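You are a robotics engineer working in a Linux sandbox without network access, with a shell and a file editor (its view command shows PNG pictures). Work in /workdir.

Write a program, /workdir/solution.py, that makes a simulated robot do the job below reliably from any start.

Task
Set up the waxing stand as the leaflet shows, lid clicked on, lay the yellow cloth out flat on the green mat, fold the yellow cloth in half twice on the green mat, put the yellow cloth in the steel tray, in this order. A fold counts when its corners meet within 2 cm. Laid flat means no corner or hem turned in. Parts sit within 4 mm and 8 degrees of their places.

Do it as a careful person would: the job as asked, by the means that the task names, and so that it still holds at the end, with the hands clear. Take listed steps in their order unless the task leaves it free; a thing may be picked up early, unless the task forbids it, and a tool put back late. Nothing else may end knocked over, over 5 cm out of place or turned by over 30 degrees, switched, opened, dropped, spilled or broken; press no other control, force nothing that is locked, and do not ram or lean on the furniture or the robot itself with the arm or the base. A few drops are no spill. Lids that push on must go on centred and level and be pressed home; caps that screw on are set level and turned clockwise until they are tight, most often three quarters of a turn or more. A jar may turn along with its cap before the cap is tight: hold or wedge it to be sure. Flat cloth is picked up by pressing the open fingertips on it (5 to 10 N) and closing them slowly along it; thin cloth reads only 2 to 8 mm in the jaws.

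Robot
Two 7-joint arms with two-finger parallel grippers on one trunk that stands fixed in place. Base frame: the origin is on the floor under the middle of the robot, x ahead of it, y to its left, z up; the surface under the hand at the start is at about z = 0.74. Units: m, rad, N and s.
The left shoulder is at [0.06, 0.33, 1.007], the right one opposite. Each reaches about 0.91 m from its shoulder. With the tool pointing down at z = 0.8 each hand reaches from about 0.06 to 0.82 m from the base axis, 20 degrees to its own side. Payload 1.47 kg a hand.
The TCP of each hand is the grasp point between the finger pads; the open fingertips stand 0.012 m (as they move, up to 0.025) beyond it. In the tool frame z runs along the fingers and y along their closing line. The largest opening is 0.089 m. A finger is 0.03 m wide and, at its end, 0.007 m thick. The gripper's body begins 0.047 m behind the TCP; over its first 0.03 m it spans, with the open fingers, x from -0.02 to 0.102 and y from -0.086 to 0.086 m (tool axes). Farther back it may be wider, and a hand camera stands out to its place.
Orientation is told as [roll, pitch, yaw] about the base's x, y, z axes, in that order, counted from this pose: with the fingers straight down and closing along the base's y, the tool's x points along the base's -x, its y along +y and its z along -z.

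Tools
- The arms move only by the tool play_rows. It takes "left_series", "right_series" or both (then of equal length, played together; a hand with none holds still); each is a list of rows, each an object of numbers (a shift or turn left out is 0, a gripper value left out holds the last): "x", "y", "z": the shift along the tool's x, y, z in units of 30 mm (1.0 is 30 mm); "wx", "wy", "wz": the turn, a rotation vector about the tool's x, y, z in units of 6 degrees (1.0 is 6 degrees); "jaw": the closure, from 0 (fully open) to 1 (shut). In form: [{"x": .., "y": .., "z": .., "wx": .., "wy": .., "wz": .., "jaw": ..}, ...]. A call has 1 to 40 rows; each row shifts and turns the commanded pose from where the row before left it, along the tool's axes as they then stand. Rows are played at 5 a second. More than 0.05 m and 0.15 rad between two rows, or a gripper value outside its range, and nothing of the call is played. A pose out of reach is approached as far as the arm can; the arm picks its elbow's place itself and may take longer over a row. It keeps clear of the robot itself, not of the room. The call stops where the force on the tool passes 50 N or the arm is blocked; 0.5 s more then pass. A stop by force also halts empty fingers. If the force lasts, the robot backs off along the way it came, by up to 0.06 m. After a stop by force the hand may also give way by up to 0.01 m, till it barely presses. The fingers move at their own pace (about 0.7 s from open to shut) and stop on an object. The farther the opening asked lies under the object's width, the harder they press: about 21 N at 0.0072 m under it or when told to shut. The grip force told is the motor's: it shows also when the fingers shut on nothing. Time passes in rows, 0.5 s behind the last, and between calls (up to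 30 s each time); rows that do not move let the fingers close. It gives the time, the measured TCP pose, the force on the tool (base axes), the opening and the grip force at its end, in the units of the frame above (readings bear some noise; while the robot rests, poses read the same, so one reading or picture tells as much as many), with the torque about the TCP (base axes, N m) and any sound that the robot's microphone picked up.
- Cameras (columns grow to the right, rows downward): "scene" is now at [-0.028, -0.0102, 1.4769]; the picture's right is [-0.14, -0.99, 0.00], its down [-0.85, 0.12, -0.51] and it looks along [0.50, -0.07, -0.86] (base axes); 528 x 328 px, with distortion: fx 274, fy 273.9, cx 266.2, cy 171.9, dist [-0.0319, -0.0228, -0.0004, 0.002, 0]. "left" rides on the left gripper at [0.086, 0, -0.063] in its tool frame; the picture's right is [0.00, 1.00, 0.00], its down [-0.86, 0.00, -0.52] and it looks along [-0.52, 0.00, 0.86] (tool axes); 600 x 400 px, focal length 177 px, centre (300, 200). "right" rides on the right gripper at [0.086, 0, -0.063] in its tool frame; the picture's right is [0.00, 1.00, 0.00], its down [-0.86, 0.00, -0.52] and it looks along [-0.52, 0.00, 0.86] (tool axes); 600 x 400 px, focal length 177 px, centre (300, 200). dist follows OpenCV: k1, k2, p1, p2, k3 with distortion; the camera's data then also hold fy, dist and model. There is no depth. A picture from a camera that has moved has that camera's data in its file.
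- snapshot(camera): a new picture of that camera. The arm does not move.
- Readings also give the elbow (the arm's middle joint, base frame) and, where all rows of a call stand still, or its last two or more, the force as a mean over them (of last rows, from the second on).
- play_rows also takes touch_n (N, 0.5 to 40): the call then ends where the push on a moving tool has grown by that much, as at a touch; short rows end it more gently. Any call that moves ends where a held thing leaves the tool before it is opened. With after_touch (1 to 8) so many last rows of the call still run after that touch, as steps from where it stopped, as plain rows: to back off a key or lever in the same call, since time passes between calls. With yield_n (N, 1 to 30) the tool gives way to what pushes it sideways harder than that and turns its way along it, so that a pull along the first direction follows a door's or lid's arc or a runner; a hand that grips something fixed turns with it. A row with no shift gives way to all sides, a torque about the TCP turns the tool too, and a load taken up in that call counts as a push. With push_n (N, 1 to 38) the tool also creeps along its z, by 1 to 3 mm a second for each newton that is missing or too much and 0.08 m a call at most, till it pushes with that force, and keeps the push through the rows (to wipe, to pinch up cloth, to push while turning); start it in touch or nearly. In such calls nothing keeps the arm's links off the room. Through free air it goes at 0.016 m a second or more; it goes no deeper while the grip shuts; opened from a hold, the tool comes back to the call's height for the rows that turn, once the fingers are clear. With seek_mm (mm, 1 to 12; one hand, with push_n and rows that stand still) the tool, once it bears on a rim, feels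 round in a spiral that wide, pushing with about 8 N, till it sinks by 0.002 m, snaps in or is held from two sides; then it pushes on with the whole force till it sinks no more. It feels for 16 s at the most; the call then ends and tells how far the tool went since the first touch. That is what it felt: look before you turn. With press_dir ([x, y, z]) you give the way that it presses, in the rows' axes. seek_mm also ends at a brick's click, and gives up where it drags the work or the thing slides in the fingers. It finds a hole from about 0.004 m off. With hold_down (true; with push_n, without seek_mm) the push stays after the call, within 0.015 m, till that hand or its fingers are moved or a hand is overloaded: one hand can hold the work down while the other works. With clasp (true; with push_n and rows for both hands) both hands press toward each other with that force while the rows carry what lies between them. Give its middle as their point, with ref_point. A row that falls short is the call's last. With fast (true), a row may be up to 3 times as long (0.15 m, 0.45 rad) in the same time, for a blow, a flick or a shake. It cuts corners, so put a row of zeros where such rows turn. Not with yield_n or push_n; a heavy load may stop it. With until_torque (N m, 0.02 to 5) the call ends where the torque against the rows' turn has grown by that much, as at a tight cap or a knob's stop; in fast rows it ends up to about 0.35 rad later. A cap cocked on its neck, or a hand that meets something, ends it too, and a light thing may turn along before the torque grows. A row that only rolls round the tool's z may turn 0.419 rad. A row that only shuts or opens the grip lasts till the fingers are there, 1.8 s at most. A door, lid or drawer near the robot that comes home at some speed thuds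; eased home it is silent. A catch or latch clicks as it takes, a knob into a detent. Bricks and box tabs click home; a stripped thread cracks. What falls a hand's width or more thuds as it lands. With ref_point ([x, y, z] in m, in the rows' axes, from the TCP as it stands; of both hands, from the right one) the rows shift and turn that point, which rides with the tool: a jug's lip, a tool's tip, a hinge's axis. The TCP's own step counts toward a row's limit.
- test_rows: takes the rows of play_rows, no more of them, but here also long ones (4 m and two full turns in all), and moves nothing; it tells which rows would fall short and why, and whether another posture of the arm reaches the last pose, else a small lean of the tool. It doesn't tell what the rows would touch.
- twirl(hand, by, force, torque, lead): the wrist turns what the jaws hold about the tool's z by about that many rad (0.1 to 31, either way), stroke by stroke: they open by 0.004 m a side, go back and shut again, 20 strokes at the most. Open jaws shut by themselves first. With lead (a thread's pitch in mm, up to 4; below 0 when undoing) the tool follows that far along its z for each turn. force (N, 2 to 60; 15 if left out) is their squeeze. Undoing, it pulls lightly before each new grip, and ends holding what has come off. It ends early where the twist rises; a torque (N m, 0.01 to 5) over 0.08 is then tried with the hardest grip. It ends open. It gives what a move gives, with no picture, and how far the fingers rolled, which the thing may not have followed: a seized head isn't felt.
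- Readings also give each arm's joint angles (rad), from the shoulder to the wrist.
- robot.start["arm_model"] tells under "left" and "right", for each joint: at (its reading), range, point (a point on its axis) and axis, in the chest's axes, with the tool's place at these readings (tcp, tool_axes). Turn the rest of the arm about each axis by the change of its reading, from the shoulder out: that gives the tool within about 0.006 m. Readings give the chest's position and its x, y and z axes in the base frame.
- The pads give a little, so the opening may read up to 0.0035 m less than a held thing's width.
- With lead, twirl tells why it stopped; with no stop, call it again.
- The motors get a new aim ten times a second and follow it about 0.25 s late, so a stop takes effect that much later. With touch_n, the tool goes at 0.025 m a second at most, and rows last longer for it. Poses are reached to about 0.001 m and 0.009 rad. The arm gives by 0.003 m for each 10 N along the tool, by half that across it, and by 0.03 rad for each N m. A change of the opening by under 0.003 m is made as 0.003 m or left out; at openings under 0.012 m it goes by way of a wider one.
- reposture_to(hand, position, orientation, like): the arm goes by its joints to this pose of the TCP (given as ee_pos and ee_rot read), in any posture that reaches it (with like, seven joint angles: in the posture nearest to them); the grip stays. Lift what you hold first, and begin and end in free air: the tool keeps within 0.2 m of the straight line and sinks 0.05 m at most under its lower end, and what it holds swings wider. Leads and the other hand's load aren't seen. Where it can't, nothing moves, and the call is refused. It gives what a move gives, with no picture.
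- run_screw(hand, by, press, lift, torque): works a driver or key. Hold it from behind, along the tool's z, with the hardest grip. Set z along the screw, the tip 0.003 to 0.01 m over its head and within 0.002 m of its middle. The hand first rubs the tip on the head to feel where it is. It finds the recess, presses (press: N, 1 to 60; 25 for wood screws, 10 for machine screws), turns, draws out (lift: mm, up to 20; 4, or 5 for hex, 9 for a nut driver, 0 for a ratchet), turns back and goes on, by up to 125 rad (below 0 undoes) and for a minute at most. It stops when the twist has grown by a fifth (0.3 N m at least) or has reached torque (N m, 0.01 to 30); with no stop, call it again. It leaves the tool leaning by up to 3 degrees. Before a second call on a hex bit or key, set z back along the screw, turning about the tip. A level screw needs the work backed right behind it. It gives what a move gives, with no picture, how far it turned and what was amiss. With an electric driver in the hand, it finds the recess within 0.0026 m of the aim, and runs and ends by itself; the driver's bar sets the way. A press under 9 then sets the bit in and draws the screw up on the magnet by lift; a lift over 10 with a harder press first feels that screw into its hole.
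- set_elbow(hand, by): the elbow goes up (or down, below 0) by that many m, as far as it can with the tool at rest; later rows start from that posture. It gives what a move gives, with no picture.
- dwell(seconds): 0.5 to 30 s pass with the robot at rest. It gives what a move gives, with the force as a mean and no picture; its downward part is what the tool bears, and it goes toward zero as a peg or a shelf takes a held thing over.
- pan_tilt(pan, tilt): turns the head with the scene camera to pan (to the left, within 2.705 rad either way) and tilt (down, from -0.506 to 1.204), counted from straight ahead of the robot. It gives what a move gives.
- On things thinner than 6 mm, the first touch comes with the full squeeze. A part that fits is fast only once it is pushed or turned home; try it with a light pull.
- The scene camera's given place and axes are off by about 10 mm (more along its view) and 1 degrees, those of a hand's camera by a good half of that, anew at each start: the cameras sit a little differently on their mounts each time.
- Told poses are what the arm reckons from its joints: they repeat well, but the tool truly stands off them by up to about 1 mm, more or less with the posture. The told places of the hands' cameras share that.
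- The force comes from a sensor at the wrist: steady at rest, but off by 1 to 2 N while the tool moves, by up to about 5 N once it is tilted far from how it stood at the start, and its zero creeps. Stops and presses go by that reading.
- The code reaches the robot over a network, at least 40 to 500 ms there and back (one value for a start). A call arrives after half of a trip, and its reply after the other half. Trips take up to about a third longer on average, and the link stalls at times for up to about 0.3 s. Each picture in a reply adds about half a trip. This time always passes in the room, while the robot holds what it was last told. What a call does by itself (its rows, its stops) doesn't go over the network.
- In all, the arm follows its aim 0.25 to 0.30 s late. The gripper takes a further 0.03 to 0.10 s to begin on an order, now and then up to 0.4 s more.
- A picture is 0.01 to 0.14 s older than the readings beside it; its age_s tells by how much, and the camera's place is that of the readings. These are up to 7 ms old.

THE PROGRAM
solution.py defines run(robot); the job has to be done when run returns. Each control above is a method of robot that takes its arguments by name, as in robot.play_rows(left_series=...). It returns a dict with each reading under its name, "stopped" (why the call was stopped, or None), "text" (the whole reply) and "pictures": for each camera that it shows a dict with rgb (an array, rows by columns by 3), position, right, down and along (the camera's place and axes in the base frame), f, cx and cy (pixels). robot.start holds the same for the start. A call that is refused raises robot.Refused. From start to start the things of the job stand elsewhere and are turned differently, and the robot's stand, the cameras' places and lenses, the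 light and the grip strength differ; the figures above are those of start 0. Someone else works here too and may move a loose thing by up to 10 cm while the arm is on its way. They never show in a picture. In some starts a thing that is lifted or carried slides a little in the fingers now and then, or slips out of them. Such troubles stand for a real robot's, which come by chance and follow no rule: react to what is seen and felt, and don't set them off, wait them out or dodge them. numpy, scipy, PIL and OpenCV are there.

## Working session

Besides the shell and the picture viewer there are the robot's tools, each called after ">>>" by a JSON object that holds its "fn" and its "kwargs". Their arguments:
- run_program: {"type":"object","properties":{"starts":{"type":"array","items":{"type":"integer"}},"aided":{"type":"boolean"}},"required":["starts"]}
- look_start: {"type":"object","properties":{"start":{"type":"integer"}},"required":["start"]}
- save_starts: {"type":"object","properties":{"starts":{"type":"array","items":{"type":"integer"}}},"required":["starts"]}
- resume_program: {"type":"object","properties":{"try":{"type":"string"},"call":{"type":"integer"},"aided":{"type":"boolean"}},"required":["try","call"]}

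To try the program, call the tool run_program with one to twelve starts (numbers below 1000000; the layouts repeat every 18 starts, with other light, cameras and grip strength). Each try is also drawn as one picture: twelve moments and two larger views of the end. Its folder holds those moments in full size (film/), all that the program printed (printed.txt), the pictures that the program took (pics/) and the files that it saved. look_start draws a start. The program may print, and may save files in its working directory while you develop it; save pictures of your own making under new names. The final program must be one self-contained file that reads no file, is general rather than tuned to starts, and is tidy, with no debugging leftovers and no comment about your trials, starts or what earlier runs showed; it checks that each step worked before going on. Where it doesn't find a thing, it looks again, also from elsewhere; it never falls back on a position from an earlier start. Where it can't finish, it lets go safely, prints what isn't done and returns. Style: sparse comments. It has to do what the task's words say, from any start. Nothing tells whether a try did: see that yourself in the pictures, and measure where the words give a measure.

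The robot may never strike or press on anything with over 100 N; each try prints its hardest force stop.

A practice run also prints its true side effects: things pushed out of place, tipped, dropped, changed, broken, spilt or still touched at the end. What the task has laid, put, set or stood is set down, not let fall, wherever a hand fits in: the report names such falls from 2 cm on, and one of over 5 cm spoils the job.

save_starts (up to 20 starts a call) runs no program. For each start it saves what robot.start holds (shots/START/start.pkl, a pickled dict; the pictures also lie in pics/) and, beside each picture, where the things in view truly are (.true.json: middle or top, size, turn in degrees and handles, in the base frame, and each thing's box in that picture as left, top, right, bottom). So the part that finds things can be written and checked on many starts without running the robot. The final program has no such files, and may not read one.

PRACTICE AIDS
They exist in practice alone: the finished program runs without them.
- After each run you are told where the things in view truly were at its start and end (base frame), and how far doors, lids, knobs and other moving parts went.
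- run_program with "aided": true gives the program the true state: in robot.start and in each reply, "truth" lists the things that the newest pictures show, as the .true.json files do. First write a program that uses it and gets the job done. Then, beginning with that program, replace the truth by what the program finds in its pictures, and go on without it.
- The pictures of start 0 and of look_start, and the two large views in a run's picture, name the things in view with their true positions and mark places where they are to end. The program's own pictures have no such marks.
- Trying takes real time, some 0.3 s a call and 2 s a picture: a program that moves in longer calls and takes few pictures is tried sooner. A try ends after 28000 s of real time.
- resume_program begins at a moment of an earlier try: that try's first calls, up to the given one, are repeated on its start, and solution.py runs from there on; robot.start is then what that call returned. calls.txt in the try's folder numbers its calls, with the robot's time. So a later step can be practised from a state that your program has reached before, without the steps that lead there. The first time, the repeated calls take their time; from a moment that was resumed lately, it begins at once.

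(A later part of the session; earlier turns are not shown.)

```bash
cd /workdir && wc -l dev/*.py && cat dev/cloth.py
```

```text
    77 dev/base0.py
    21 dev/cal29.py
     6 dev/cam.py
   656 dev/cloth.py
   452 dev/cloth_v1.py
   521 dev/cloth_v2.py
   548 dev/cloth_v3.py
   553 dev/cloth_v4.py
   637 dev/cloth_v5.py
   121 dev/dbg.py
    13 dev/lay.py
   103 dev/log.py
   224 dev/motion.py
    16 dev/off.py
    15 dev/run_cloth.py
    10 dev/run_flat.py
    23 dev/run_spread.py
     7 dev/run_stand.py
     6 dev/run_var.py
     6 dev/run_x.py
   180 dev/site.py
   314 dev/stand.py
    17 dev/sum.py
    38 dev/t_cal.py
    21 dev/t_over.py
    22 dev/t_parts.py
    17 dev/t_tray.py
   232 dev/vision.py
  4856 total


CLOTH = 0.316
LYING = MAT_TOP + 0.002
SHUT = fingertip(0)
FLAP = 0.032
TWISTS = [1.3, 1.8, 0.8, 1.31]
CORNERS = np.array([[1, -1], [1, 1], [-1, 1], [-1, -1]])


class Slipped(Trouble):
    pass


def across(v):
    return np.array([-v[1], v[0]])


def swung(pose, lean):
    """The pose leaned further about the shut fingertips."""
    leaned = Pose(pose.p, pose.yaw, pose.lean + lean)
    return leaned.shifted(SHUT * (pose.R[:, 2] - leaned.R[:, 2]))


def hands_apart(poses, width=0.003):
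    return clearance(poses['left'], width, hand_points(poses['right'], width))


class Silhouette:
    """The largest yellow patch around a point, as seen from above."""

    def __init__(self, views, centre, half, z=LYING, cell=0.001, least=0.35):
        plan = self.plan = Plan(centre - half, centre + half, cell)
        total = weights = 0
        for view in views:
            laid = plan.of(view, view.tone('yellow'), z)
            weight = np.isfinite(laid) / np.linalg.norm(level(plan.xy, z) - view.position, axis=-1) ** 8
            total, weights = total + weight * np.nan_to_num(laid), weights + weight
        image = cv2.GaussianBlur((total / np.maximum(weights, 1e-9)).astype(np.float32), (0, 0), 1)
        labels, count = ndimage.label(ndimage.binary_opening(image > least, iterations=2))
        self.mask = ndimage.binary_fill_holes(labels == 1 + np.argmax(np.bincount(labels.ravel(), minlength=2)[1:]))
        self.share = self.mask.sum() * (cell / CLOTH) ** 2
        if self:
            self.mask |= ndimage.binary_dilation(self.mask, iterations=4, mask=image > least)
            edge = max(cv2.findContours(self.mask.astype(np.uint8), cv2.RETR_EXTERNAL, cv2.CHAIN_APPROX_NONE)[0], key=len)
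            self.points, self.edge = plan.xy[self.mask], plan.xy[edge[:, 0, 1], edge[:, 0, 0]]
            self.centre = self.points.mean(0)
            self.whole = not (ndimage.binary_dilation(self.mask, iterations=2) & (weights == 0)).any()

    def __bool__(self):
        return bool(self.share > 0.03)

    def thickest(self):
        depth = ndimage.distance_transform_edt(self.mask)
        return self.plan.xy[np.unravel_index(depth.argmax(), depth.shape)]

    def tip(self, way, within=0.05):
        """The point that lies farthest that way, and the direction from it into the cloth."""
        reach = self.edge @ unit(way)
        tip = self.edge[reach > reach.max() - 0.0015]
        tip = tip[np.linalg.norm(tip - tip[len(tip) // 2], axis=1) < 0.02].mean(0)
        return tip, unit(self.points[np.linalg.norm(self.points - tip, axis=1) < within].mean(0) - tip)

    def crossing(self, point, way, within=0.02):
        """Where the outline is met from the point, going that way."""
        beside = self.edge[np.abs((self.edge - point) @ across(way)) < within]
        reach = (beside - point) @ way
        return point + way * np.median(reach[reach > reach.max() - 0.03])

    def line(self, a, b, begin, end):
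        """A straight fit to the outline beside that part of the way from a to b, as a point and a direction."""
        way = unit(b - a)
        along, off = (self.edge - a) @ way, (self.edge - a) @ across(way)
        use = (along > begin) & (along < end) & (np.abs(off) < 0.035)
        if use.sum() < 10:
            return a, way
        slope, offset = np.polyfit(along[use], off[use], 1)
        return a + offset * across(way), unit(way + slope * across(way))

    def corner(self, way, end=0.055):
        """Where the hems beside the tip would meet, and their directions from there, the clockwise one first."""
        tip, inward = self.tip(way)
        (p, u), (q, v) = (self.line(tip, tip + turned(inward, turn), 0.012, end) for turn in (-np.pi / 4, np.pi / 4))
        meet = p + u * ((q - p) @ across(v)) / min(u @ across(v), -0.3)
        return meet if np.linalg.norm(meet - tip) < 0.02 else tip, np.array([u, v])

    def covers(self, points):
        index = np.rint((points - self.plan.xy[0, 0]) / self.plan.cell).astype(int)
        return self.mask[tuple(np.clip(index, 0, np.array(self.mask.shape) - 1).T)]

    def straight(self, corner, along, inward):
        """How far from the corner the outline keeps to that direction."""
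        reach = np.arange(0.008, 0.15, 0.004)
        hem = corner + reach[:, None] * along
        return reach[np.argmin(np.r_[self.covers(hem + 0.004 * inward) & ~self.covers(hem - 0.004 * inward), False][:len(reach)] & (reach < reach[-1]))]

    def corners(self, yaw=0.0, begin=0.02, end=0.08):
        """The four tips, anticlockwise from the far right, and where the hems beside them would meet."""
        tips = np.array([self.tip(turned(way, yaw))[0] for way in CORNERS])
        meets = []
        for i, tip in enumerate(tips):
            (p, u), (q, v) = (self.line(tip, tips[(i + k) % 4], begin, end) for k in (1, -1))
            meet = p + u * ((q - p) @ across(v)) / np.copysign(max(abs(u @ across(v)), 0.3), u @ across(v))
            meets.append(meet if np.linalg.norm(meet - tip) < 0.04 else tip)
        return tips, np.array(meets)


class Pinch:
    """The pads land on two points; the second stays where it is, unless they are to meet half way."""

    def __init__(self, outer, inner, yaw=None, centred=False, lean=0.0, step=0.0):
        self.way, self.width = unit(inner - outer), np.linalg.norm(inner - outer)
        self.middle, self.yaw, self.lean, self.step = (outer + inner) / 2, yaw, lean, step
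        self.shift = 0 if centred else self.width / 2

    @staticmethod
    def around(point, way, width, yaw=None):
        return Pinch(point - width / 2 * way, point + width / 2 * way, yaw, centred=True)

    @staticmethod
    def inside(point, inward, begin, end, yaw=None, centred=False, lean=0.0, step=0.0):
        return Pinch(point + begin * inward, point + end * inward, yaw, centred, lean, step)


class Cloth:
    """Handles the cloth with both hands."""

    def __init__(self, site):
        self.site, self.body = site, site.body
        self.tray, self.pinched = None, {}
        self.end = 1 if site.mat[0] < 0.46 else -1
        self.centre = site.mat[:2] + [np.interp(site.mat[0], (0.42, 0.58), (0.015, -0.015)), -0.008]

    def spot(self, ahead, aside, z):
        return at(self.centre + [ahead, aside], z)

    def aside(self, hand):
        side = SIDE[hand]
        y = side * max(0.42, side * self.centre[1] + 0.42)
        self.site.travel(hand, Pose([0.36, y, 1.05], side * 1.6), floor=0.92)

    def look_at(self, hand, point, yaw):
        view = self.site.look_from(hand, at(point, MAT_TOP + 0.24), yaw, jaw=1, behind=0.05)
        return Silhouette([view], np.asarray(point[:2]), 0.2)

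    def survey(self):
        """Both hands look at their halves of the mat."""
        mat = self.site.mat
        self.bring({h: Pose(at(mat[:2] + [0.05 - 0.1 * mat[0], side * 0.16], 0.945), side * np.pi / 2, (0, -side * 0.18))
                    for h, side in SIDE.items()}, jaw=1)
        seen = Silhouette([self.site.look(h) for h in HANDS], mat[:2], 0.25)
        if seen:
            tips, meets = seen.corners()
            log('survey', round(seen.share, 3), seen.whole, 'blunt', (np.linalg.norm(tips - meets, axis=1) * 1000).round(), 'sides', (np.linalg.norm(tips - np.roll(tips, -1, 0), axis=1) * 1000).round()); cloth_truth(); show(seen, *tips, *meets)
        return seen

    def bring(self, poses, jaw=None, floor=0.81):
        """Takes empty hands to their poses; together if the way is clear."""
        site, body = self.site, self.body
        if len(poses) == 2:
            routes = {h: [drawn_in(h, p.raised(max(p.p[2], floor))) for p in (body.aim[h], goal)] + [goal] for h, goal in poses.items()}
            tracks, cloud = body.steps(routes, 0.05), site.cloud()
            if all(hands_apart(dict(zip(tracks, pair)), 0.06) > 0.015 and
                   all(site.room(p, 0.06, cloud) > 0.008 and stretch(h, p) > 0.135 for h, p in zip(tracks, pair))
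                   for pair in zip(*tracks.values())) and body.follow(routes, jaw=jaw, rest=2):
                return [site.tuck(h) for h in poses]
        for hand in sorted(poses, key=lambda h: -site.room(poses[h], OPENING, site.other_hand(h))):
            if not site.travel(hand, poses[hand], floor, jaw.get(hand) if isinstance(jaw, dict) else jaw):
                site.travel(hand, poses[hand], floor + 0.05)

    @staticmethod
    def touching(hand, point, yaw, width, z, least=0.0):
        """The pose that has the fingertips' lowest edge at the point, leaning across the jaws if the reach needs it."""
        way = heading(yaw) * np.sign(np.cos(yaw - azimuth(hand, point)))
        if stretch(hand, Pose(at(point, z + SHUT), yaw)) < 0.17:
            way = -way
        for lean in np.arange(least, 0.7, 0.02):
            pose = Pose(at(point, z), yaw, lean * way)
            low = fingertip(width) * pose.R[:, 2] - 0.015 * at(way * np.cos(lean) * min(0.7, 8 * lean), np.sin(lean))
            pose = pose.shifted(-low)
            if 0.17 < stretch(hand, pose) and stretch(hand, pose.shifted(0.04 * UP)) < ARM_SPAN:
                break
        return pose

    def pinch_pose(self, hand, pinch, z, cloud):
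        options = []
        for turn in (-np.pi / 2, np.pi / 2):
            yaw = own_yaw(hand, pinch.middle, bearing(pinch.way) + turn)
            pose = self.touching(hand, pinch.middle, yaw, pinch.width, z, pinch.lean)
            pose = swung(pose, pinch.step / (pinch.width + 0.007) * pinch.way)
            wish = self.body.aim[hand].yaw if pinch.yaw is None else pinch.yaw
            cost = strain(hand, pose) + abs(yaw - wish) * (0.2 if pinch.yaw is None else 2)
            options.append((cost + 500 * max(0, 0.01 - self.site.room(pose, pinch.width, cloud)), turn, pose))
        return min(options)[2]

    def press(self, poses, jaws, push):
        """Sets the fingertips down on the cloth."""
        body = self.body
        self.bring({h: p.shifted(0.04 * UP) for h, p in poses.items()}, {h: jaws[h] for h in poses})
        body.follow({h: [p] for h, p in poses.items()}, step=0.02, rest=1)
        self.bear(jaws, push)

    def bear(self, jaws, push):
        for _ in range(3):
            self.slide({h: self.body.aim[h] for h in jaws}, {h: [jaw] * 5 for h, jaw in jaws.items()}, push)
            if all(self.body.force(h)[2] > push / 2 for h in jaws):
                break

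    def slide(self, goals, jaws, push):
        """Moves the hands along the table and their jaws through the given closures, pressing all the while."""
        body, series = self.body, {}
        for hand, goal in goals.items():
            rows = body.rows_through([body.aim[hand].toward(goal, t) for t in np.linspace(0, 1, len(jaws[hand]) + 1)])
            series[hand + '_series'] = [dict(row, jaw=float(j)) for row, j in zip(rows + [{}] * 2, np.pad(jaws[hand], (0, 2), 'edge'))]
        way = {'press_dir': [float(v) for v in -body.aim[hand].R[2]]} if len(goals) == 1 else {}
        body.call('play_rows', **series, push_n=push, **way)
        body.aim.update({h: body.pose(h) for h in goals})

    def drag(self, shifts, jaws, push):
        self.slide({h: self.body.aim[h].shifted(at(shift, 0)) for h, shift in shifts.items()}, jaws, push)

    def imbalance(self, hand):
        """Where the load lies between the pads, from -1 to 1 along the tool's y."""
        body, R = self.body, self.body.aim[hand].R
        force, torque = body.force(hand) @ R, np.array(body.state[hand + '_torque']) @ R
        return float(np.clip((torque[0] + SHUT * force[1]) / min(force[2], -1) / (body.width(hand) / 2 + 0.0035), -1, 1))

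    def level_pads(self, jaws, push):
        """Rocks the hands till both pads bear: one that only hovers doesn't take the cloth along."""
        aim = self.body.aim
        for gain in (0.022, 0.018, 0.018, 0.015, 0.015):
            off = {h: self.imbalance(h) for h in jaws}
            log('  imbalance', np.array(list(off.values())).round(2), [self.body.force(h)[2] for h in jaws])
            if max(map(abs, off.values())) < 0.25:
                break
            self.slide({h: swung(aim[h], gain * o * abs(o) ** 0.5 * aim[h].R[:2, 1]) for h, o in off.items()},
                       {h: [j] * 2 for h, j in jaws.items()}, push)

    def rise(self, hands, by=0.04, **options):
        self.body.follow({h: [drawn_in(h, self.body.aim[h].shifted(by * UP))] for h in hands}, step=0.02, **options)

    def pinch(self, pinches, push=9, top=LYING, **options):
        """Pinches up the cloth and lifts it a little; tells whether each of the hands has it."""
        poses, cloud = {}, self.site.cloud()
        for hand, pinch in pinches.items():
            other = [self.site.other_hand(hand)] * (len(pinches) == 1) + [hand_points(p, pinch.width) for p in poses.values()]
            poses[hand] = self.pinch_pose(hand, pinch, top + 0.004, np.concatenate([cloud] + other))
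        if len(poses) == 2 and hands_apart(poses, pinch.width) < 0.008:
            log('too close')
            return False
        self.press(poses, {h: jaw_for(p.width) for h, p in pinches.items()}, push)
        return self.gather(pinches, push, **options)

    def close(self, pinches, push):
        jaws = {h: jaw_for(p.width) for h, p in pinches.items()}
        if not any(p.step for p in pinches.values()):
            self.level_pads(jaws, push)
        self.drag({h: p.shift * p.way for h, p in pinches.items()}, {h: np.linspace(j, 1, 9)[1:] for h, j in jaws.items()}, push)
        self.pinched.update({h: self.body.aim[h] for h in pinches})
        log('pinched', [(self.body.aim[h].p, self.body.aim[h].lean.round(2), self.body.width(h)) for h in pinches])
        for _ in range(2):
            self.rise(pinches, 0.012, jaw=1, rest=2)
            if all(self.body.width(h) < 0.004 for h in pinches):
                break
        log('lifted', [self.body.width(h) for h in pinches]); cloth_truth()

    def close_again(self, pinches, push):
        """Lets the pinched ridge stand and gathers more cloth into it."""
        body, jaws = self.body, {h: jaw_for(p.width) for h, p in pinches.items()}
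        goals = {h: self.pinched[h].shifted(at(p.middle - self.fingertips(h), 0.004)) for h, p in pinches.items()}
        body.follow({h: [body.aim[h]] * 2 + [p.raised(body.aim[h].p[2]), p] for h, p in goals.items()}, jaw=jaws, step=0.01)
        self.bear(jaws, push)
        self.close(pinches, push)

    def fingertips(self, hand):
< truncated lines 305-415 >
...yaws):
        """Lifts the cloth till it hangs taut between the hands; gives their height and distance."""
        body, top = self.body, MAT_TOP + SHUT + depth + 0.015
        here = {h: body.aim[h] for h in HANDS}
        gap = np.clip(np.linalg.norm(here['left'].p - here['right'].p) - 0.015, 0.15, apart)
        there = self.pair(ahead, top, gap, yaws)
        for turn in (0.5, 1, 0):
            half = {h: self.held(h, (here[h].p + there[h][0].p) / 2 + 0.03 * UP, here[h].toward(there[h][0], turn).yaw) for h in HANDS}
            room = min(hands_apart(dict(zip(HANDS, pair))) for pair in zip(*body.steps({h: [half[h]] + there[h] for h in HANDS}, 0.05).values()))
            if room > 0.008:
                break
        else:
            raise Slipped('the hands are in the way of each other')
        self.carry({h: [half[h]] + there[h] for h in HANDS}, rest=2)
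        slack, trace = self.tension(), []
        while gap < apart - 0.001:
            gap = min(apart, gap + 0.009)
            self.carry(self.pair(ahead, top, gap, yaws), rest=2)
            trace.append(round(self.tension() - slack, 1))
            if self.tension() > slack + 1.2:
                gap -= 0.006
                break
        log('hanging', round(gap, 3), 'room', round(room, 3), round(slack, 1), trace); cloth_truth()
        return top, gap

    def lay(self, begin, end, depth, apart, yaws, roll=0.0):
        begin, end = np.clip([begin, end], 0.23 - self.centre[0], [0.88, 0.9] - self.centre[0])
        top, gap = self.hang(begin, depth, apart, yaws)
        if roll:
            self.carry({h: [swung(p, [roll, 0])] for h, (p,) in self.pair(begin + 0.1, top, gap, yaws).items()}, rest=4); cloth_truth('rolled')
            self.carry(self.pair(begin, top, gap, yaws))
        for share in (0, 0.5, 1):
            self.carry(self.pair(begin + share * (end - begin), top - 0.025 + share * (0.85 - top), gap, yaws))
        log('laid'); cloth_truth()
        return gap

    def open_up(self):
        """From any state to lying open: one corner trails, the next two hang from the diagonal."""
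        end, turn = self.end, self.end * np.pi / 4
        self.aside('left')
        inward = self.take_heap()
        flaps_beneath = self.body.aim['right'].yaw + np.pi / 2 - bearing(inward)
        for twist in TWISTS:
            tail = self.trail(flaps_beneath + twist)
            seen = self.look_at('left', tail, np.pi / 2 + turn)
            if not seen:
                return False
            pinch, clean = self.corner_pinch('left', seen, [0, 1], turn)
            if clean or twist == TWISTS[-1]:
                break
            self.aside('left')
        if not self.pinch({'left': pinch}):
            return False
        self.lay(0.19 * end, -0.11 * end, 0.26, 0.36, {'left': np.pi / 2 + turn, 'right': self.body.aim['right'].yaw}, 0.8 * (end < 0))
        self.let_go('right')
        seen = self.look_at('right', self.spot(0.07 * end, -0.02, 0), turn - np.pi / 2)
        if not seen or not self.pinch({'right': self.corner_pinch('right', seen, [end, -0.5], turn, 0.015)[0]}):
            return False
        self.lay_flat()
        return True

    def spread(self, seen):
        """Lifts the cloth by the two corners at one end and lays it down again."""
        if not self.pinch({h: self.corner_pinch(h, seen, [self.end, side])[0] for h, side in SIDE.items()}):
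            return False
        self.lay_flat()
        return True

    def lay_flat(self, push=8, width=0.046):
        """Lays the cloth down from two neighbouring corners and smooths out the pinches."""
        end, yaws = self.end, {h: side * np.pi / 2 for h, side in SIDE.items()}
        stop = end * (CLOTH / 2 - FLAP - 0.018)
        gap = self.lay(-0.19 * end, stop - 0.04 * end, CLOTH - FLAP, CLOTH - 0.024, yaws)
        upright = {h: Pose(self.spot(stop, side * gap / 2, 0.772), yaws[h]) for h, side in SIDE.items()}
        lean = next(a for a in np.arange(0.65, -0.01, -0.05) if a < 0.01 or all(stretch(h, swung(p, [a * end, 0])) < ARM_SPAN for h, p in upright.items()))
        for back, above in ((0, 0.034), (0.008, 0.005)):
            self.carry({h: [swung(p, [lean * end, 0]).shifted([-back * end, 0, above])] for h, p in upright.items()}, step=0.01)
        log('lean', round(lean, 2)); refresh('left'); cloth_truth('landed')
        self.carry({h: [p.shifted([-0.008 * end, 0, 0])] for h, p in upright.items()})
        self.bear({h: 1 for h in HANDS}, push); cloth_truth('down')
        for begin, opening in ((0, 0.02), (0.02, width)):
            jaws = np.linspace(jaw_for(max(begin, 0.012)), jaw_for(opening), 5)
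            self.drag({h: np.array([end * (opening - begin) / 2, 0]) for h in HANDS}, {h: jaws for h in HANDS}, push)
            if not begin:
                self.level_pads({h: jaws[-1] for h in HANDS}, push)
        cloth_truth('opened')
        self.drag({h: np.array([0.022 * end, side * 0.004]) for h, side in SIDE.items()}, {h: jaws[[-1] * 5] for h in HANDS}, push)
        self.rise(HANDS)

    def iron(self, point, outward, by, push=8, width=0.044):
        """Draws out a ridge behind the hem at that point, between the pads of one hand."""
        pinch, cloud = Pinch.inside(point, -outward, 0.01, 0.01 + width), self.site.cloud()
        hand = min(HANDS, key=lambda h: abs(np.linalg.norm(point - SHOULDER[h][:2]) - 0.48))
        other = HANDS[hand == 'left']
        pose = self.pinch_pose(hand, pinch, LYING + 0.004, cloud)
        if clearance(pose.shifted(0.04 * UP), OPENING, self.site.other_hand(hand)) < 0.03:
            self.aside(other)
        self.press({hand: pose}, {hand: jaw_for(width)}, push)
        self.level_pads({hand: jaw_for(width)}, push)
        self.drag({hand: outward * by / 2}, {hand: np.linspace(jaw_for(width), jaw_for(width + by), 7)[1:]}, push)
        self.rise([hand])

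    def smooth(self, seen):
        """Draws out the hem where it falls most short of the square."""
        meets = seen.corners()[1]
        a, b = meets[[0, 1] if self.end > 0 else [2, 3]]
        outward = -across(unit(b - a))
        point = seen.crossing((a + b) / 2, outward, 0.012)
        short = CLOTH - (point - seen.crossing(point, -outward)) @ outward
        log('smooth', point, round(short, 4))
        self.iron(point, outward, np.clip(short + 0.008, 0.012, 0.035))
        return True

    def surplus(self, hand, way, outward):
        """By how much the hem is longer from the pinch on that way than the other way."""
        view, point, lengths = self.site.look(hand), self.fingertips(hand), []
        for sign in (1, -1):
            seen = Silhouette([view], point + sign * 0.115 * way - 0.02 * outward, 0.08)
            lengths.append(np.linalg.norm(seen.tip(outward + sign * way)[0] - point) if seen else np.nan)
        log('  lengths', hand, (np.array(lengths) * 1000).round())
        return lengths[0] - lengths[1]

    def even_out(self, way, wanted):
        """Gathers more cloth from the longer side, till the pinches part it as wanted."""
        outward = unit(self.fingertips('left') - self.fingertips('right'))
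        for _ in range(3):
            off = {h: self.surplus(h, way, side * outward) - wanted for h, side in SIDE.items()}
            again = {h: Pinch.around(self.fingertips(h) + o / 2 * way, way, abs(o) + 0.014) for h, o in off.items() if 0.005 < abs(o) < 0.05}
            if not again:
                break
            self.close_again(again, 7)
        return self.holding(*HANDS)

    def fold(self, way, end):
        """Lifts the cloth by the line between the hands and lays both halves down together, going that way."""
        body, poses = self.body, self.pinched
        middle = np.mean([self.fingertips(h) for h in HANDS], 0)

        def to(*points, **options):
            self.carry({h: [self.leaning(h, p.shifted(at(xy - middle, z))) for xy, z in points] for h, p in poses.items()}, step=0.02, **options)

        top = CLOTH / 2 + 0.011
        to((middle, top))
        to((end - 0.19 * way, top), rest=3); refresh('right'); cloth_truth('hang')
        to((end - 0.16 * way, top - 0.035), (end, 0.005)); cloth_truth('down')
        body.grip(HANDS, [jaw_for(0.02)])
        body.follow({h: [self.leaning(h, body.aim[h].shifted(at(0.04 * way, z))) for z in (0, 0.05)] for h in HANDS}, step=0.012)

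    @staticmethod
    def leaning(hand, pose):
        way = pose.R[:2, 0] * np.sign(pose.R[:2, 0] @ heading(azimuth(hand, pose.p)))
        for lean in np.arange(0, 0.6, 0.02):
            if stretch(hand, swung(pose, lean * way)) < ARM_SPAN:
                break
        return swung(pose, lean * way)

    def fold_once(self, seen, offset=0.007):
        """The far half goes below and is left a little longer, so that its hem can be pinched afterwards."""
        meets = seen.corners()[1]
        middles = {'left': (meets[1] + meets[2]) / 2, 'right': (meets[0] + meets[3]) / 2}
        left = unit(middles['left'] - middles['right'])
        ahead, surplus = -across(left), offset + 0.0015
        if not (self.pinch({h: Pinch.around(middles[h] - side * 0.014 * left - surplus / 2 * ahead, ahead, 0.04, side * 1.57)
                            for h, side in SIDE.items()}) and self.even_out(ahead, surplus)):
            return False
        self.fold(ahead, self.centre + [np.interp(self.centre[0], (0.42, 0.55), (0.12, 0.02)), 0])
        return True

    def fold_again(self, seen, lean=0.4, inset=0.002, width=0.044):
        meets = seen.corners(begin=0.015, end=0.07)[1]
        hem, fold = (meets[2] + meets[3]) / 2, (meets[0] + meets[1]) / 2
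        left = unit(meets[1] + meets[2] - meets[0] - meets[3])
        ahead, middle = -across(left), (hem + fold) / 2
        hem, fold = seen.crossing(middle, -ahead), seen.crossing(middle, ahead)
        near, far = HANDS if fold[1] < 0 and fold[0] > 0.6 or fold[1] < -0.15 else HANDS[::-1]
        log('fold 2', hem, fold, near)
        pinches = {h: Pinch.around(p, left, width, SIDE[h] * np.pi) for h, p in ((near, hem), (far, fold - 0.013 * ahead))}
        edge = Pose(at(hem + (inset + 0.015 * np.cos(lean)) * ahead, LYING + 0.015 * np.sin(lean)), own_yaw(near, hem, bearing(ahead)), lean * ahead)
        poses = {near: edge.shifted(-(fingertip(width) + 0.003) * edge.R[:, 2]), far: self.pinch_pose(far, pinches[far], LYING + 0.004, self.site.cloud())}
        self.press(poses, {h: jaw_for(width) for h in HANDS}, 7)
        if not (self.gather(pinches, 7) and self.even_out(-left, 0.002)):
            return False
        self.fold(-left, middle - 0.08 * left)
        return True

    def find_tray(self):
        site, near = self.site, self.tray[:2]
        for height, within in ((1.06, 0.13), (1.14, 0.25)):
            view = site.look_from('right', at(near, height), jaw=1, behind=0.06)
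            for self.tray in TRAY.search([view], near - within, near + within):
                log('tray', self.tray, TRAY.last, [(t['centre'], t['yaw']) for t in true('steel tray')])
                return
        raise Trouble('the steel tray is not to be seen')

    def stow(self, seen, inset=0.014, width=0.04):
        """Takes the folded cloth by the middle of its last fold and lays it into the tray."""
        body, hand = self.body, 'right'
        meets = seen.corners(begin=0.015, end=0.07)[1]
        fold, hem = (meets[0] + meets[3]) / 2, (meets[1] + meets[2]) / 2
        inward = unit(hem - fold)
        fold, hem = seen.crossing(fold, -inward), seen.crossing(hem, inward)
        log('stow', fold, hem)
        if not self.pinch({hand: Pinch.around(fold + inset * inward, across(inward), width, -1.5 * np.pi)}, push=9, top=LYING + 0.004):
            return False
        here = body.aim[hand]
        turn = wrap(self.tray[2] - bearing(inward), np.pi / 2)
        way, depth = -turned(inward, turn), CLOTH / 2 - inset
        end, top = depth - CLOTH / 4, MAT_TOP + SHUT + depth + 0.012
        self.carry({hand: [self.held(hand, at(here.p[:2] + 0.04 * k * inward, z), here.yaw) for k, z in ((0.7, top - 0.07), (1, top + 0.025))]}, step=0.02, rest=2)
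        refresh(hand); log(body.aim[hand].p); cloth_truth('hang')
        path = ((-0.15, top + 0.025), (-0.14, top - 0.01), (-0.11, top - 0.04), (0, 0.778))
        self.carry({hand: [self.held(hand, at(self.tray[:2] + (end + s) * way, z), here.yaw + turn) for s, z in path]}, step=0.02)
        refresh(hand); cloth_truth('down')
        self.bear({hand: 1}, 4)
        self.drag({hand: np.zeros(2)}, {hand: np.linspace(jaw_for(0.012), jaw_for(width), 6)}, 4)
        self.rise([hand], 0.06)
        return True

    def put_down(self):
        """Lays whatever the hands still hold onto the mat."""
        body = self.body
        hands = [h for h in HANDS if self.holding(h) and body.width(h) < 0.015]
        if all(body.aim[h].p[2] < 0.82 for h in hands):
            return self.let_go(*HANDS)
        for hand in HANDS:
            if hand not in hands:
                self.aside(hand)
        if hands:
            middle = np.mean([body.aim[h].p for h in hands], 0)
            body.follow({h: [self.held(h, body.aim[h].p - middle + self.spot(0.05, 0, z), body.aim[h].yaw) for z in (max(middle[2], 0.9), 0.8)]
                         for h in hands}, step=0.03)
            self.let_go(*hands)

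    @staticmethod
    def outline(seen, **options):
        """The sides' lengths, from the far one anticlockwise, and how blunt each tip is."""
        tips, meets = seen.corners(**options)
        return np.linalg.norm(meets - np.roll(meets, -1, 0), axis=1), np.linalg.norm(tips - meets, axis=1)

    def is_flat(self, seen):
        sides, blunt = self.outline(seen)
        return seen.share > 0.955 and blunt.max() < 0.009 and sides.min() > 0.298

    def attempt(self, step, *args):
        try:
            if step(*args):
                return True
            log('STAGE missed', step.__name__)
        except Slipped as e:
            log('STAGE slipped', step.__name__, e)
        self.put_down()
        return False

    def lay_out(self, seen=None):
        """Opens the cloth up and spreads it till it lies flat."""
        last, turns = None, 0
        for _ in range(8):
            sides, blunt = self.outline(seen) if seen else (np.zeros(4), None)
            if sides[2] < 0.17 or seen.share < 0.36 or turns > 1 and seen.share < 0.58:
                step, turns = self.open_up, 0
            elif last in (self.open_up, self.turn_over) and seen.share > 0.56 and sides[2] > 0.255 and blunt[2:].max() < 0.011:
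                step, turns = self.spread, 0
            elif last == self.spread and seen.share > 0.9:
                step = self.square_up
            else:
                step, turns = self.turn_over, turns + 1
            last = step if self.attempt(step, *[seen] * (step != self.open_up)) else None
            seen = self.survey(); stage(step.__name__)
            if seen and self.is_flat(seen):
                return seen
        raise Trouble('the cloth could not be laid flat')
```

View /workdir/v/a.png

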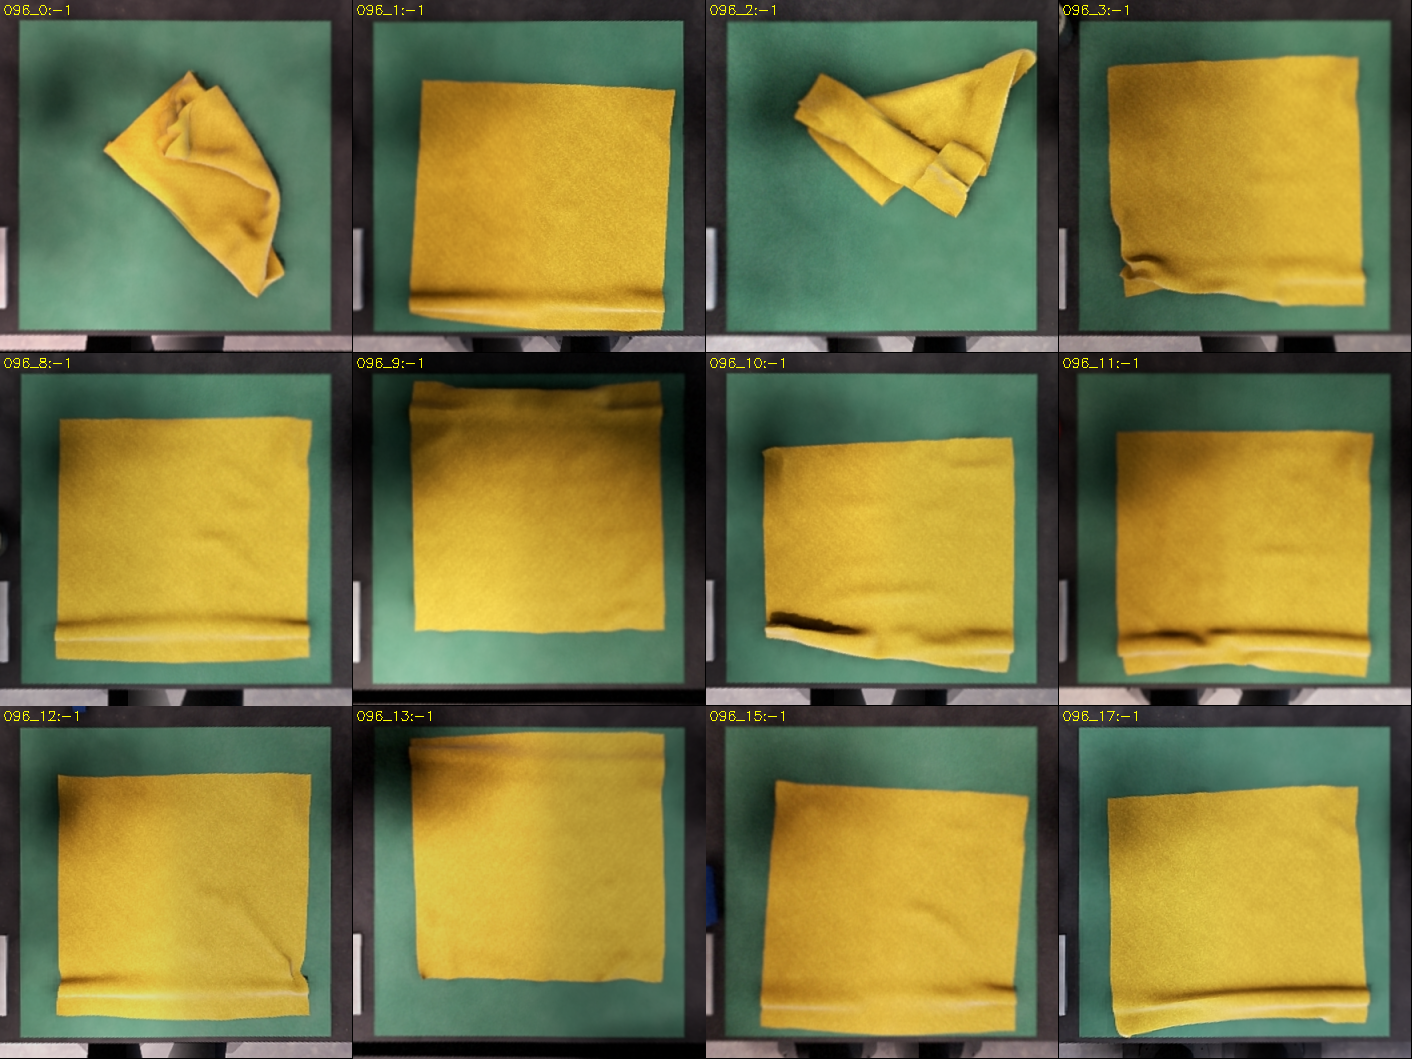

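```bash
cd /workdir && sed -n 268,385p dev/cloth.py; cat dev/run_flat.py dev/log.py
```

```text
        """Lets the pinched ridge stand and gathers more cloth into it."""
        body, jaws = self.body, {h: jaw_for(p.width) for h, p in pinches.items()}
        goals = {h: self.pinched[h].shifted(at(p.middle - self.fingertips(h), 0.004)) for h, p in pinches.items()}
        body.follow({h: [body.aim[h]] * 2 + [p.raised(body.aim[h].p[2]), p] for h, p in goals.items()}, jaw=jaws, step=0.01)
        self.bear(jaws, push)
        self.close(pinches, push)

    def fingertips(self, hand):
        pose = self.pinched[hand]
        return (pose.p + SHUT * pose.R[:, 2])[:2]

    def gather(self, pinches, push, firm=0.0014, wider=0.044):
        """Closes the pads along the cloth; a hand that has too little of it gathers more at the same place."""
        self.close(pinches, push)
        for _ in range(2):
            weak = {h: Pinch.around(self.fingertips(h), p.way, wider) for h, p in pinches.items() if self.body.width(h) < firm}
            if weak:
                self.close_again(weak, push)
            firm = 0.0014
        return self.holding(*pinches)

    def holding(self, *hands):
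        return all(self.body.width(h) > 0.001 for h in hands)

    def carry(self, routes, step=0.03, **options):
        body = self.body
        for leg in zip(*routes.values()):
            for _ in range(3):
                arrived = body.follow({h: [p] for h, p in zip(routes, leg)}, step=step, **options)
                if not self.holding(*routes):
                    raise Slipped('the cloth slipped out of the fingers')
                for hand in routes:
                    self.site.tuck(hand)
                if arrived:
                    break

    @staticmethod
    def held(hand, point, yaw):
        return reaching(hand, point, yaw, most=1.2)

    def let_go(self, *hands):
        self.body.grip(hands, [jaw_for(0.03)] * 2)
        self.rise(hands, 0.06)

    def find(self):
        """Looks for the cloth with the head; gives a point on it."""
        site = self.site
        for pan, tilt in ((-0.35, 0.95), (0, 1.0), (-0.7, 0.9), (0.4, 0.9)):
            self.body.call('pan_tilt', pan=pan, tilt=tilt)
            seen = Silhouette([site.look('scene')], site.mat[:2] + [0, -0.1], 0.55, TABLE + 0.025, 0.004, 0.5)
            if seen.share > 0.06:
                return seen.thickest()
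        raise Trouble('the yellow cloth is not to be seen')

    def view_heap(self):
        """Finds the cloth, and at first the tray that it lies in."""
        site, point = self.site, self.find()
        for attempt in range(4):
            view = site.look_from('right', at(point, 1.08 + 0.03 * attempt), jaw=1, behind=0.06)
            for place in TRAY.search([view], point - 0.12, point + 0.12) if self.tray is None else []:
                self.tray = place
            seen = Silhouette([view], point, 0.27, TABLE + 0.015, least=0.45)
            if seen and seen.whole and self.tray is not None:
                break
            point = seen.centre if seen else self.find()
        if not seen:
            raise Trouble('the yellow cloth is not to be seen')
        return seen

    def over_rim(self, point):
        """How far the point lies outside the tray's rim, and the way along the rim there."""
        local = turned(point - self.tray[:2], -self.tray[2])
        return np.abs(local).max() - 0.109, heading(self.tray[2] + np.pi / 2 * (abs(local[0]) > abs(local[1])))

    def take_heap(self):
        """Takes the cloth with the right hand by the tip that sticks out most; gives the way from there into it."""
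        for attempt in range(5):
            seen = self.view_heap()
            middle = self.tray[:2] if self.over_rim(seen.centre)[0] < 0 else seen.centre
            tip, inward = seen.tip(max(seen.edge - middle, key=np.linalg.norm), 0.06)
            place = tip + (0.038 + 0.012 * attempt) * inward
            outside, along = self.over_rim(place)
            log('heap', self.tray, tip, inward, place, outside, seen.whole); show(seen, tip, place)
            yaw = -1.45 * np.pi - wrap(np.pi / 2 - bearing(inward))
            if self.pinch({'right': Pinch.around(place, along if abs(outside) < 0.04 else across(inward), 0.044, yaw)},
                          top=TABLE + 0.03, firm=0.0018, wider=0.06 if outside > 0.04 else 0.04):
                return inward
            self.let_go('right')
        raise Trouble('the cloth could not be picked up')

    def trail(self, yaw):
        """Lets the cloth hang from the right hand and draws it out over the mat to the right."""
        here, ahead = self.body.aim['right'], np.interp(self.centre[0], (0.4, 0.65), (0.04, -0.1))
        start, end = self.spot(ahead, 0.13, 1.19), self.spot(ahead, -0.35, 0.84)
        way = [at((here.p + start) / 2 if here.p[1] > self.centre[1] - 0.2 or here.p[2] > 0.82 else here.p, start[2]), start]
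        way += list(np.linspace(start - 0.06 * UP, end, 4))
        yaw = np.clip(wrap(yaw + np.pi) - np.pi, azimuth('right', start) - 5.9, -1.0)
        log('trail', round(here.yaw, 2), round(yaw, 2))
        yaws = np.interp(range(len(way)), (0, 1), (here.yaw, yaw))
        self.carry({'right': [self.held('right', p, yaw) for p, yaw in zip(way, yaws)]}, step=0.04)
        log('trailed'); cloth_truth()
        return end[:2] + [0.02, 0.35]

    def corner_pinch(self, hand, seen, way, turn=0.0, inset=0.013):
        """A pinch on the side hem by a corner, its ridge along the hem between the hands; and whether the corner lies open."""
        corner, hems = seen.corner(way)
        along, inward = hems[::SIDE[hand] * self.end]
        lengths = seen.straight(corner, along, inward), seen.straight(corner, inward, along)
        clean = abs(along @ inward) < 0.22 and lengths[0] > FLAP + 0.026 and lengths[1] > 0.028
        log('tip', corner, along, inward, clean, [round(1000 * v) for v in lengths]); show(seen, corner)
        return Pinch.around(corner + FLAP * along + inset * inward, along, 0.04, SIDE[hand] * np.pi / 2 + turn), clean

    def pair(self, ahead, z, gap, yaws):
        return {h: [self.held(h, self.spot(ahead, side * gap / 2, z), yaws[h])] for h, side in SIDE.items()}

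    def tension(self):
        return (self.body.force('right') - self.body.force('left'))[1] / 2

@guarded
def run(robot):
    global FLAP
    b,site,c=calibrated(robot)
    k=[0,1,2,3,8,9,10,11,12,13,15,17].index(START[0])
    TWISTS[0]=(0.95,1.3,1.65)[k%3]; FLAP=(0.047,0.032,0.047,0.047)[k%4]
    log('STAGE variant',TWISTS[0],FLAP)
    ok=c.attempt(c.open_up); seen=c.survey(); stage('open_up')
    if ok and seen.share>0.8:
        c.attempt(c.smooth,seen); seen=c.survey(); stage('smooth')


LOG = open('log.txt', 'w')
np.set_printoptions(precision=4, suppress=True, linewidth=200)
BODY = []
def log(*a):
    print('%6.1f' % (BODY[0].state['clock'] if BODY else 0), '#%d' % COUNT[0], *[str(x).replace('np.float64', '').replace('array', '').replace('\n ', '') if not isinstance(x, str) else x for x in a], file=LOG, flush=True)
COUNT = [0]
ELB = {}
def elbow_off(b, h):
    return float(SIDE[h] * (np.array(b.state[h + '_elbow'])[:2] - SHOULDER[h][:2]) @ heading(azimuth(h, b.state[h + '_ee_pos']) + np.pi / 2))
_init, _call = Body.__init__, Body.call
def init(s, robot):
    _init(s, robot); BODY.append(s)
def call(s, name, **k):
    COUNT[0] += 1
    o = _call(s, name, **k)
    for h in HANDS:
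        e = elbow_off(s, h)
        if abs(e) > 0.09 and abs(e - ELB.get(h, 0)) > 0.03: log('   elbow', h, round(e, 2), name)
        if abs(e - ELB.get(h, 0)) > 0.03: ELB[h] = e
    extra = [l for l in o['text'].split('\n') if l and not any(l.startswith(w) for w in ('clock', 'left_', 'right_', 'chest', 'head', 'left joints', 'right joints', 'pictures', 'taken'))]
    extra = [e for e in extra if 'changed by as much' not in e and 'stops so far' not in e and not (name == 'set_elbow' and 'out of reach' in e)]
    if extra: log('   >>', name, [e[:200] for e in extra])
    return o
Body.__init__, Body.call = init, call
def true(name):
    return [t for t in BODY[0].state.get('truth', []) if name in t['name']]
def truth(stand, part, tag):
    b = BODY[0]
    if 'truth' not in b.state: return
    if tag != 'set': b.call('snapshot', camera='left')
    key = {'pot': 'wax pot', 'billet': 'sample billet'}.get(part.name, part.name.split()[-1])
    T = true(key)
    if T:
        p = b.pose('left').p
        t = min(T, key=lambda t: np.linalg.norm(t['centre'] - p))
        s = stand.seat(part.seat)
        log('   TRUE', tag, part.name, 'rel tcp', ((t['centre'] - p) * 1000).round(1), 'rel seat', ((t['centre'][:2] - s[:2]) * 1000).round(1), 'z', t['foot_top_z'], 'tilt', t['tilt'], 'yaw', round(np.degrees(wrap(np.radians(t['yaw']) - s[2], np.pi))))
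import pickle
def own():
    c = true('yellow cloth')
    return np.array(c[0]['own_corners']) if c else None
def cloth_truth(tag=''):
    c = true('yellow cloth')
    if c:
        o = own()
        log('   TRUE', tag, c[0]['own_corners'], 'open', c[0]['lies_open'], 'top', c[0]['top_z'], 'd01 12 23 30 02 13', [round(1000 * np.linalg.norm(o[i] - o[j])) for i, j in ((0, 1), (1, 2), (2, 3), (3, 0), (0, 2), (1, 3))])
SHOWN = [0]
def show(seen, *points):
    im = np.repeat(seen.mask[..., None].astype(np.uint8) * 120, 3, 2)
    def px(p): return tuple(int(v) for v in np.rint((np.asarray(p)[:2] - seen.plan.xy[0, 0]) / seen.plan.cell)[::-1])
    for p in points: cv2.circle(im, px(p), 4, (0, 255, 0), 1)
    if own() is not None:
        for p in own(): cv2.circle(im, px(p), 3, (0, 0, 255), -1)
    SHOWN[0] += 1
    cv2.imwrite('sil_%02d.png' % SHOWN[0], im[::-1, ::-1])
def checkpoint(site, tag):
    pickle.dump({k: v for k, v in vars(site).items() if k != 'body'}, open('site.pkl', 'wb'))
    log('CHECKPOINT', tag)
def resume(robot, run):
    b = Body(robot); site = Site(b)
    vars(site).update(pickle.load(open(f'/workdir/runs/{run}/site.pkl', 'rb')))
    return b, site, Cloth(site)
def refresh(cam='scene'):
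    BODY[0].call('snapshot', camera=cam)
def guarded(f):
    def run(robot):
        try: f(robot)
        except Exception:
            import traceback; log('CRASH', traceback.format_exc()[-700:])
    return run
def variant():
    n = int(open('/workdir/dev/variant').read()); open('/workdir/dev/variant', 'w').write(str(n + 1)); log('VARIANT', n); return n
def stage(tag):
    c = true('yellow cloth')
    if c:
        o = own(); D = lambda i, j, n=3: round(1000 * np.linalg.norm((o[i] - o[j])[:n]))
        P = [(0, 1), (1, 2), (2, 3), (3, 0), (0, 2), (1, 3)]
        log('STAGE', tag, 'open', c[0]['lies_open'], [D(*p) for p in P], 'xy', [D(*p, 2) for p in P] if tag in ('fold1', 'fold2', 'tray') else '', 'z', ((o[:, 2] - 0.744) * 1000).round().astype(int).tolist())
def verbose(*hands):
    inner = Body.call
    def call(s, name, **k):
        o = inner(s, name, **k)
        if name != 'snapshot':
            for h in hands:
                p = s.pose(h); log('    ', name[:4], 'push' if 'push_n' in k else '', h[0], p.p, round(p.yaw, 2), p.lean.round(2), 'q', np.round(s.state[h + '_joint angles'], 2), 'F', s.force(h), 'st', round(stretch(h, p), 3))
        return o
    Body.call = call
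START = [0]
def calibrated(robot):
    import glob, json, os
    for d in sorted(glob.glob('/workdir/runs/09[05-9]_start*') + glob.glob('/workdir/runs/1[0-9][0-9]_start*')):
        f = d + '/pics/000_left.json'
        if os.path.exists(f) and os.path.exists(d + '/site.pkl') and np.allclose(json.load(open(f))['position'], robot.start['pictures']['left']['position'], atol=2e-4):
            b, site, c = resume(robot, d.split('/')[-1]); checkpoint(site, 'cached ' + d[-12:]); START[0] = int(d.split('start')[1])
            b.follow({h: [b.aim[h].raised(max(1.03, b.aim[h].p[2]))] for h in HANDS}, jaw=1); site.park(*HANDS)
            return b, site, c
    b = Body(robot); site = Site(b)
    site.find_mat()
    views = site.study_mat('left'); site.note_leaflet(views); site.park('left')
    site.study_mat('right'); site.park('right'); checkpoint(site, 'calibrated')
    return b, site, Cloth(site)
```

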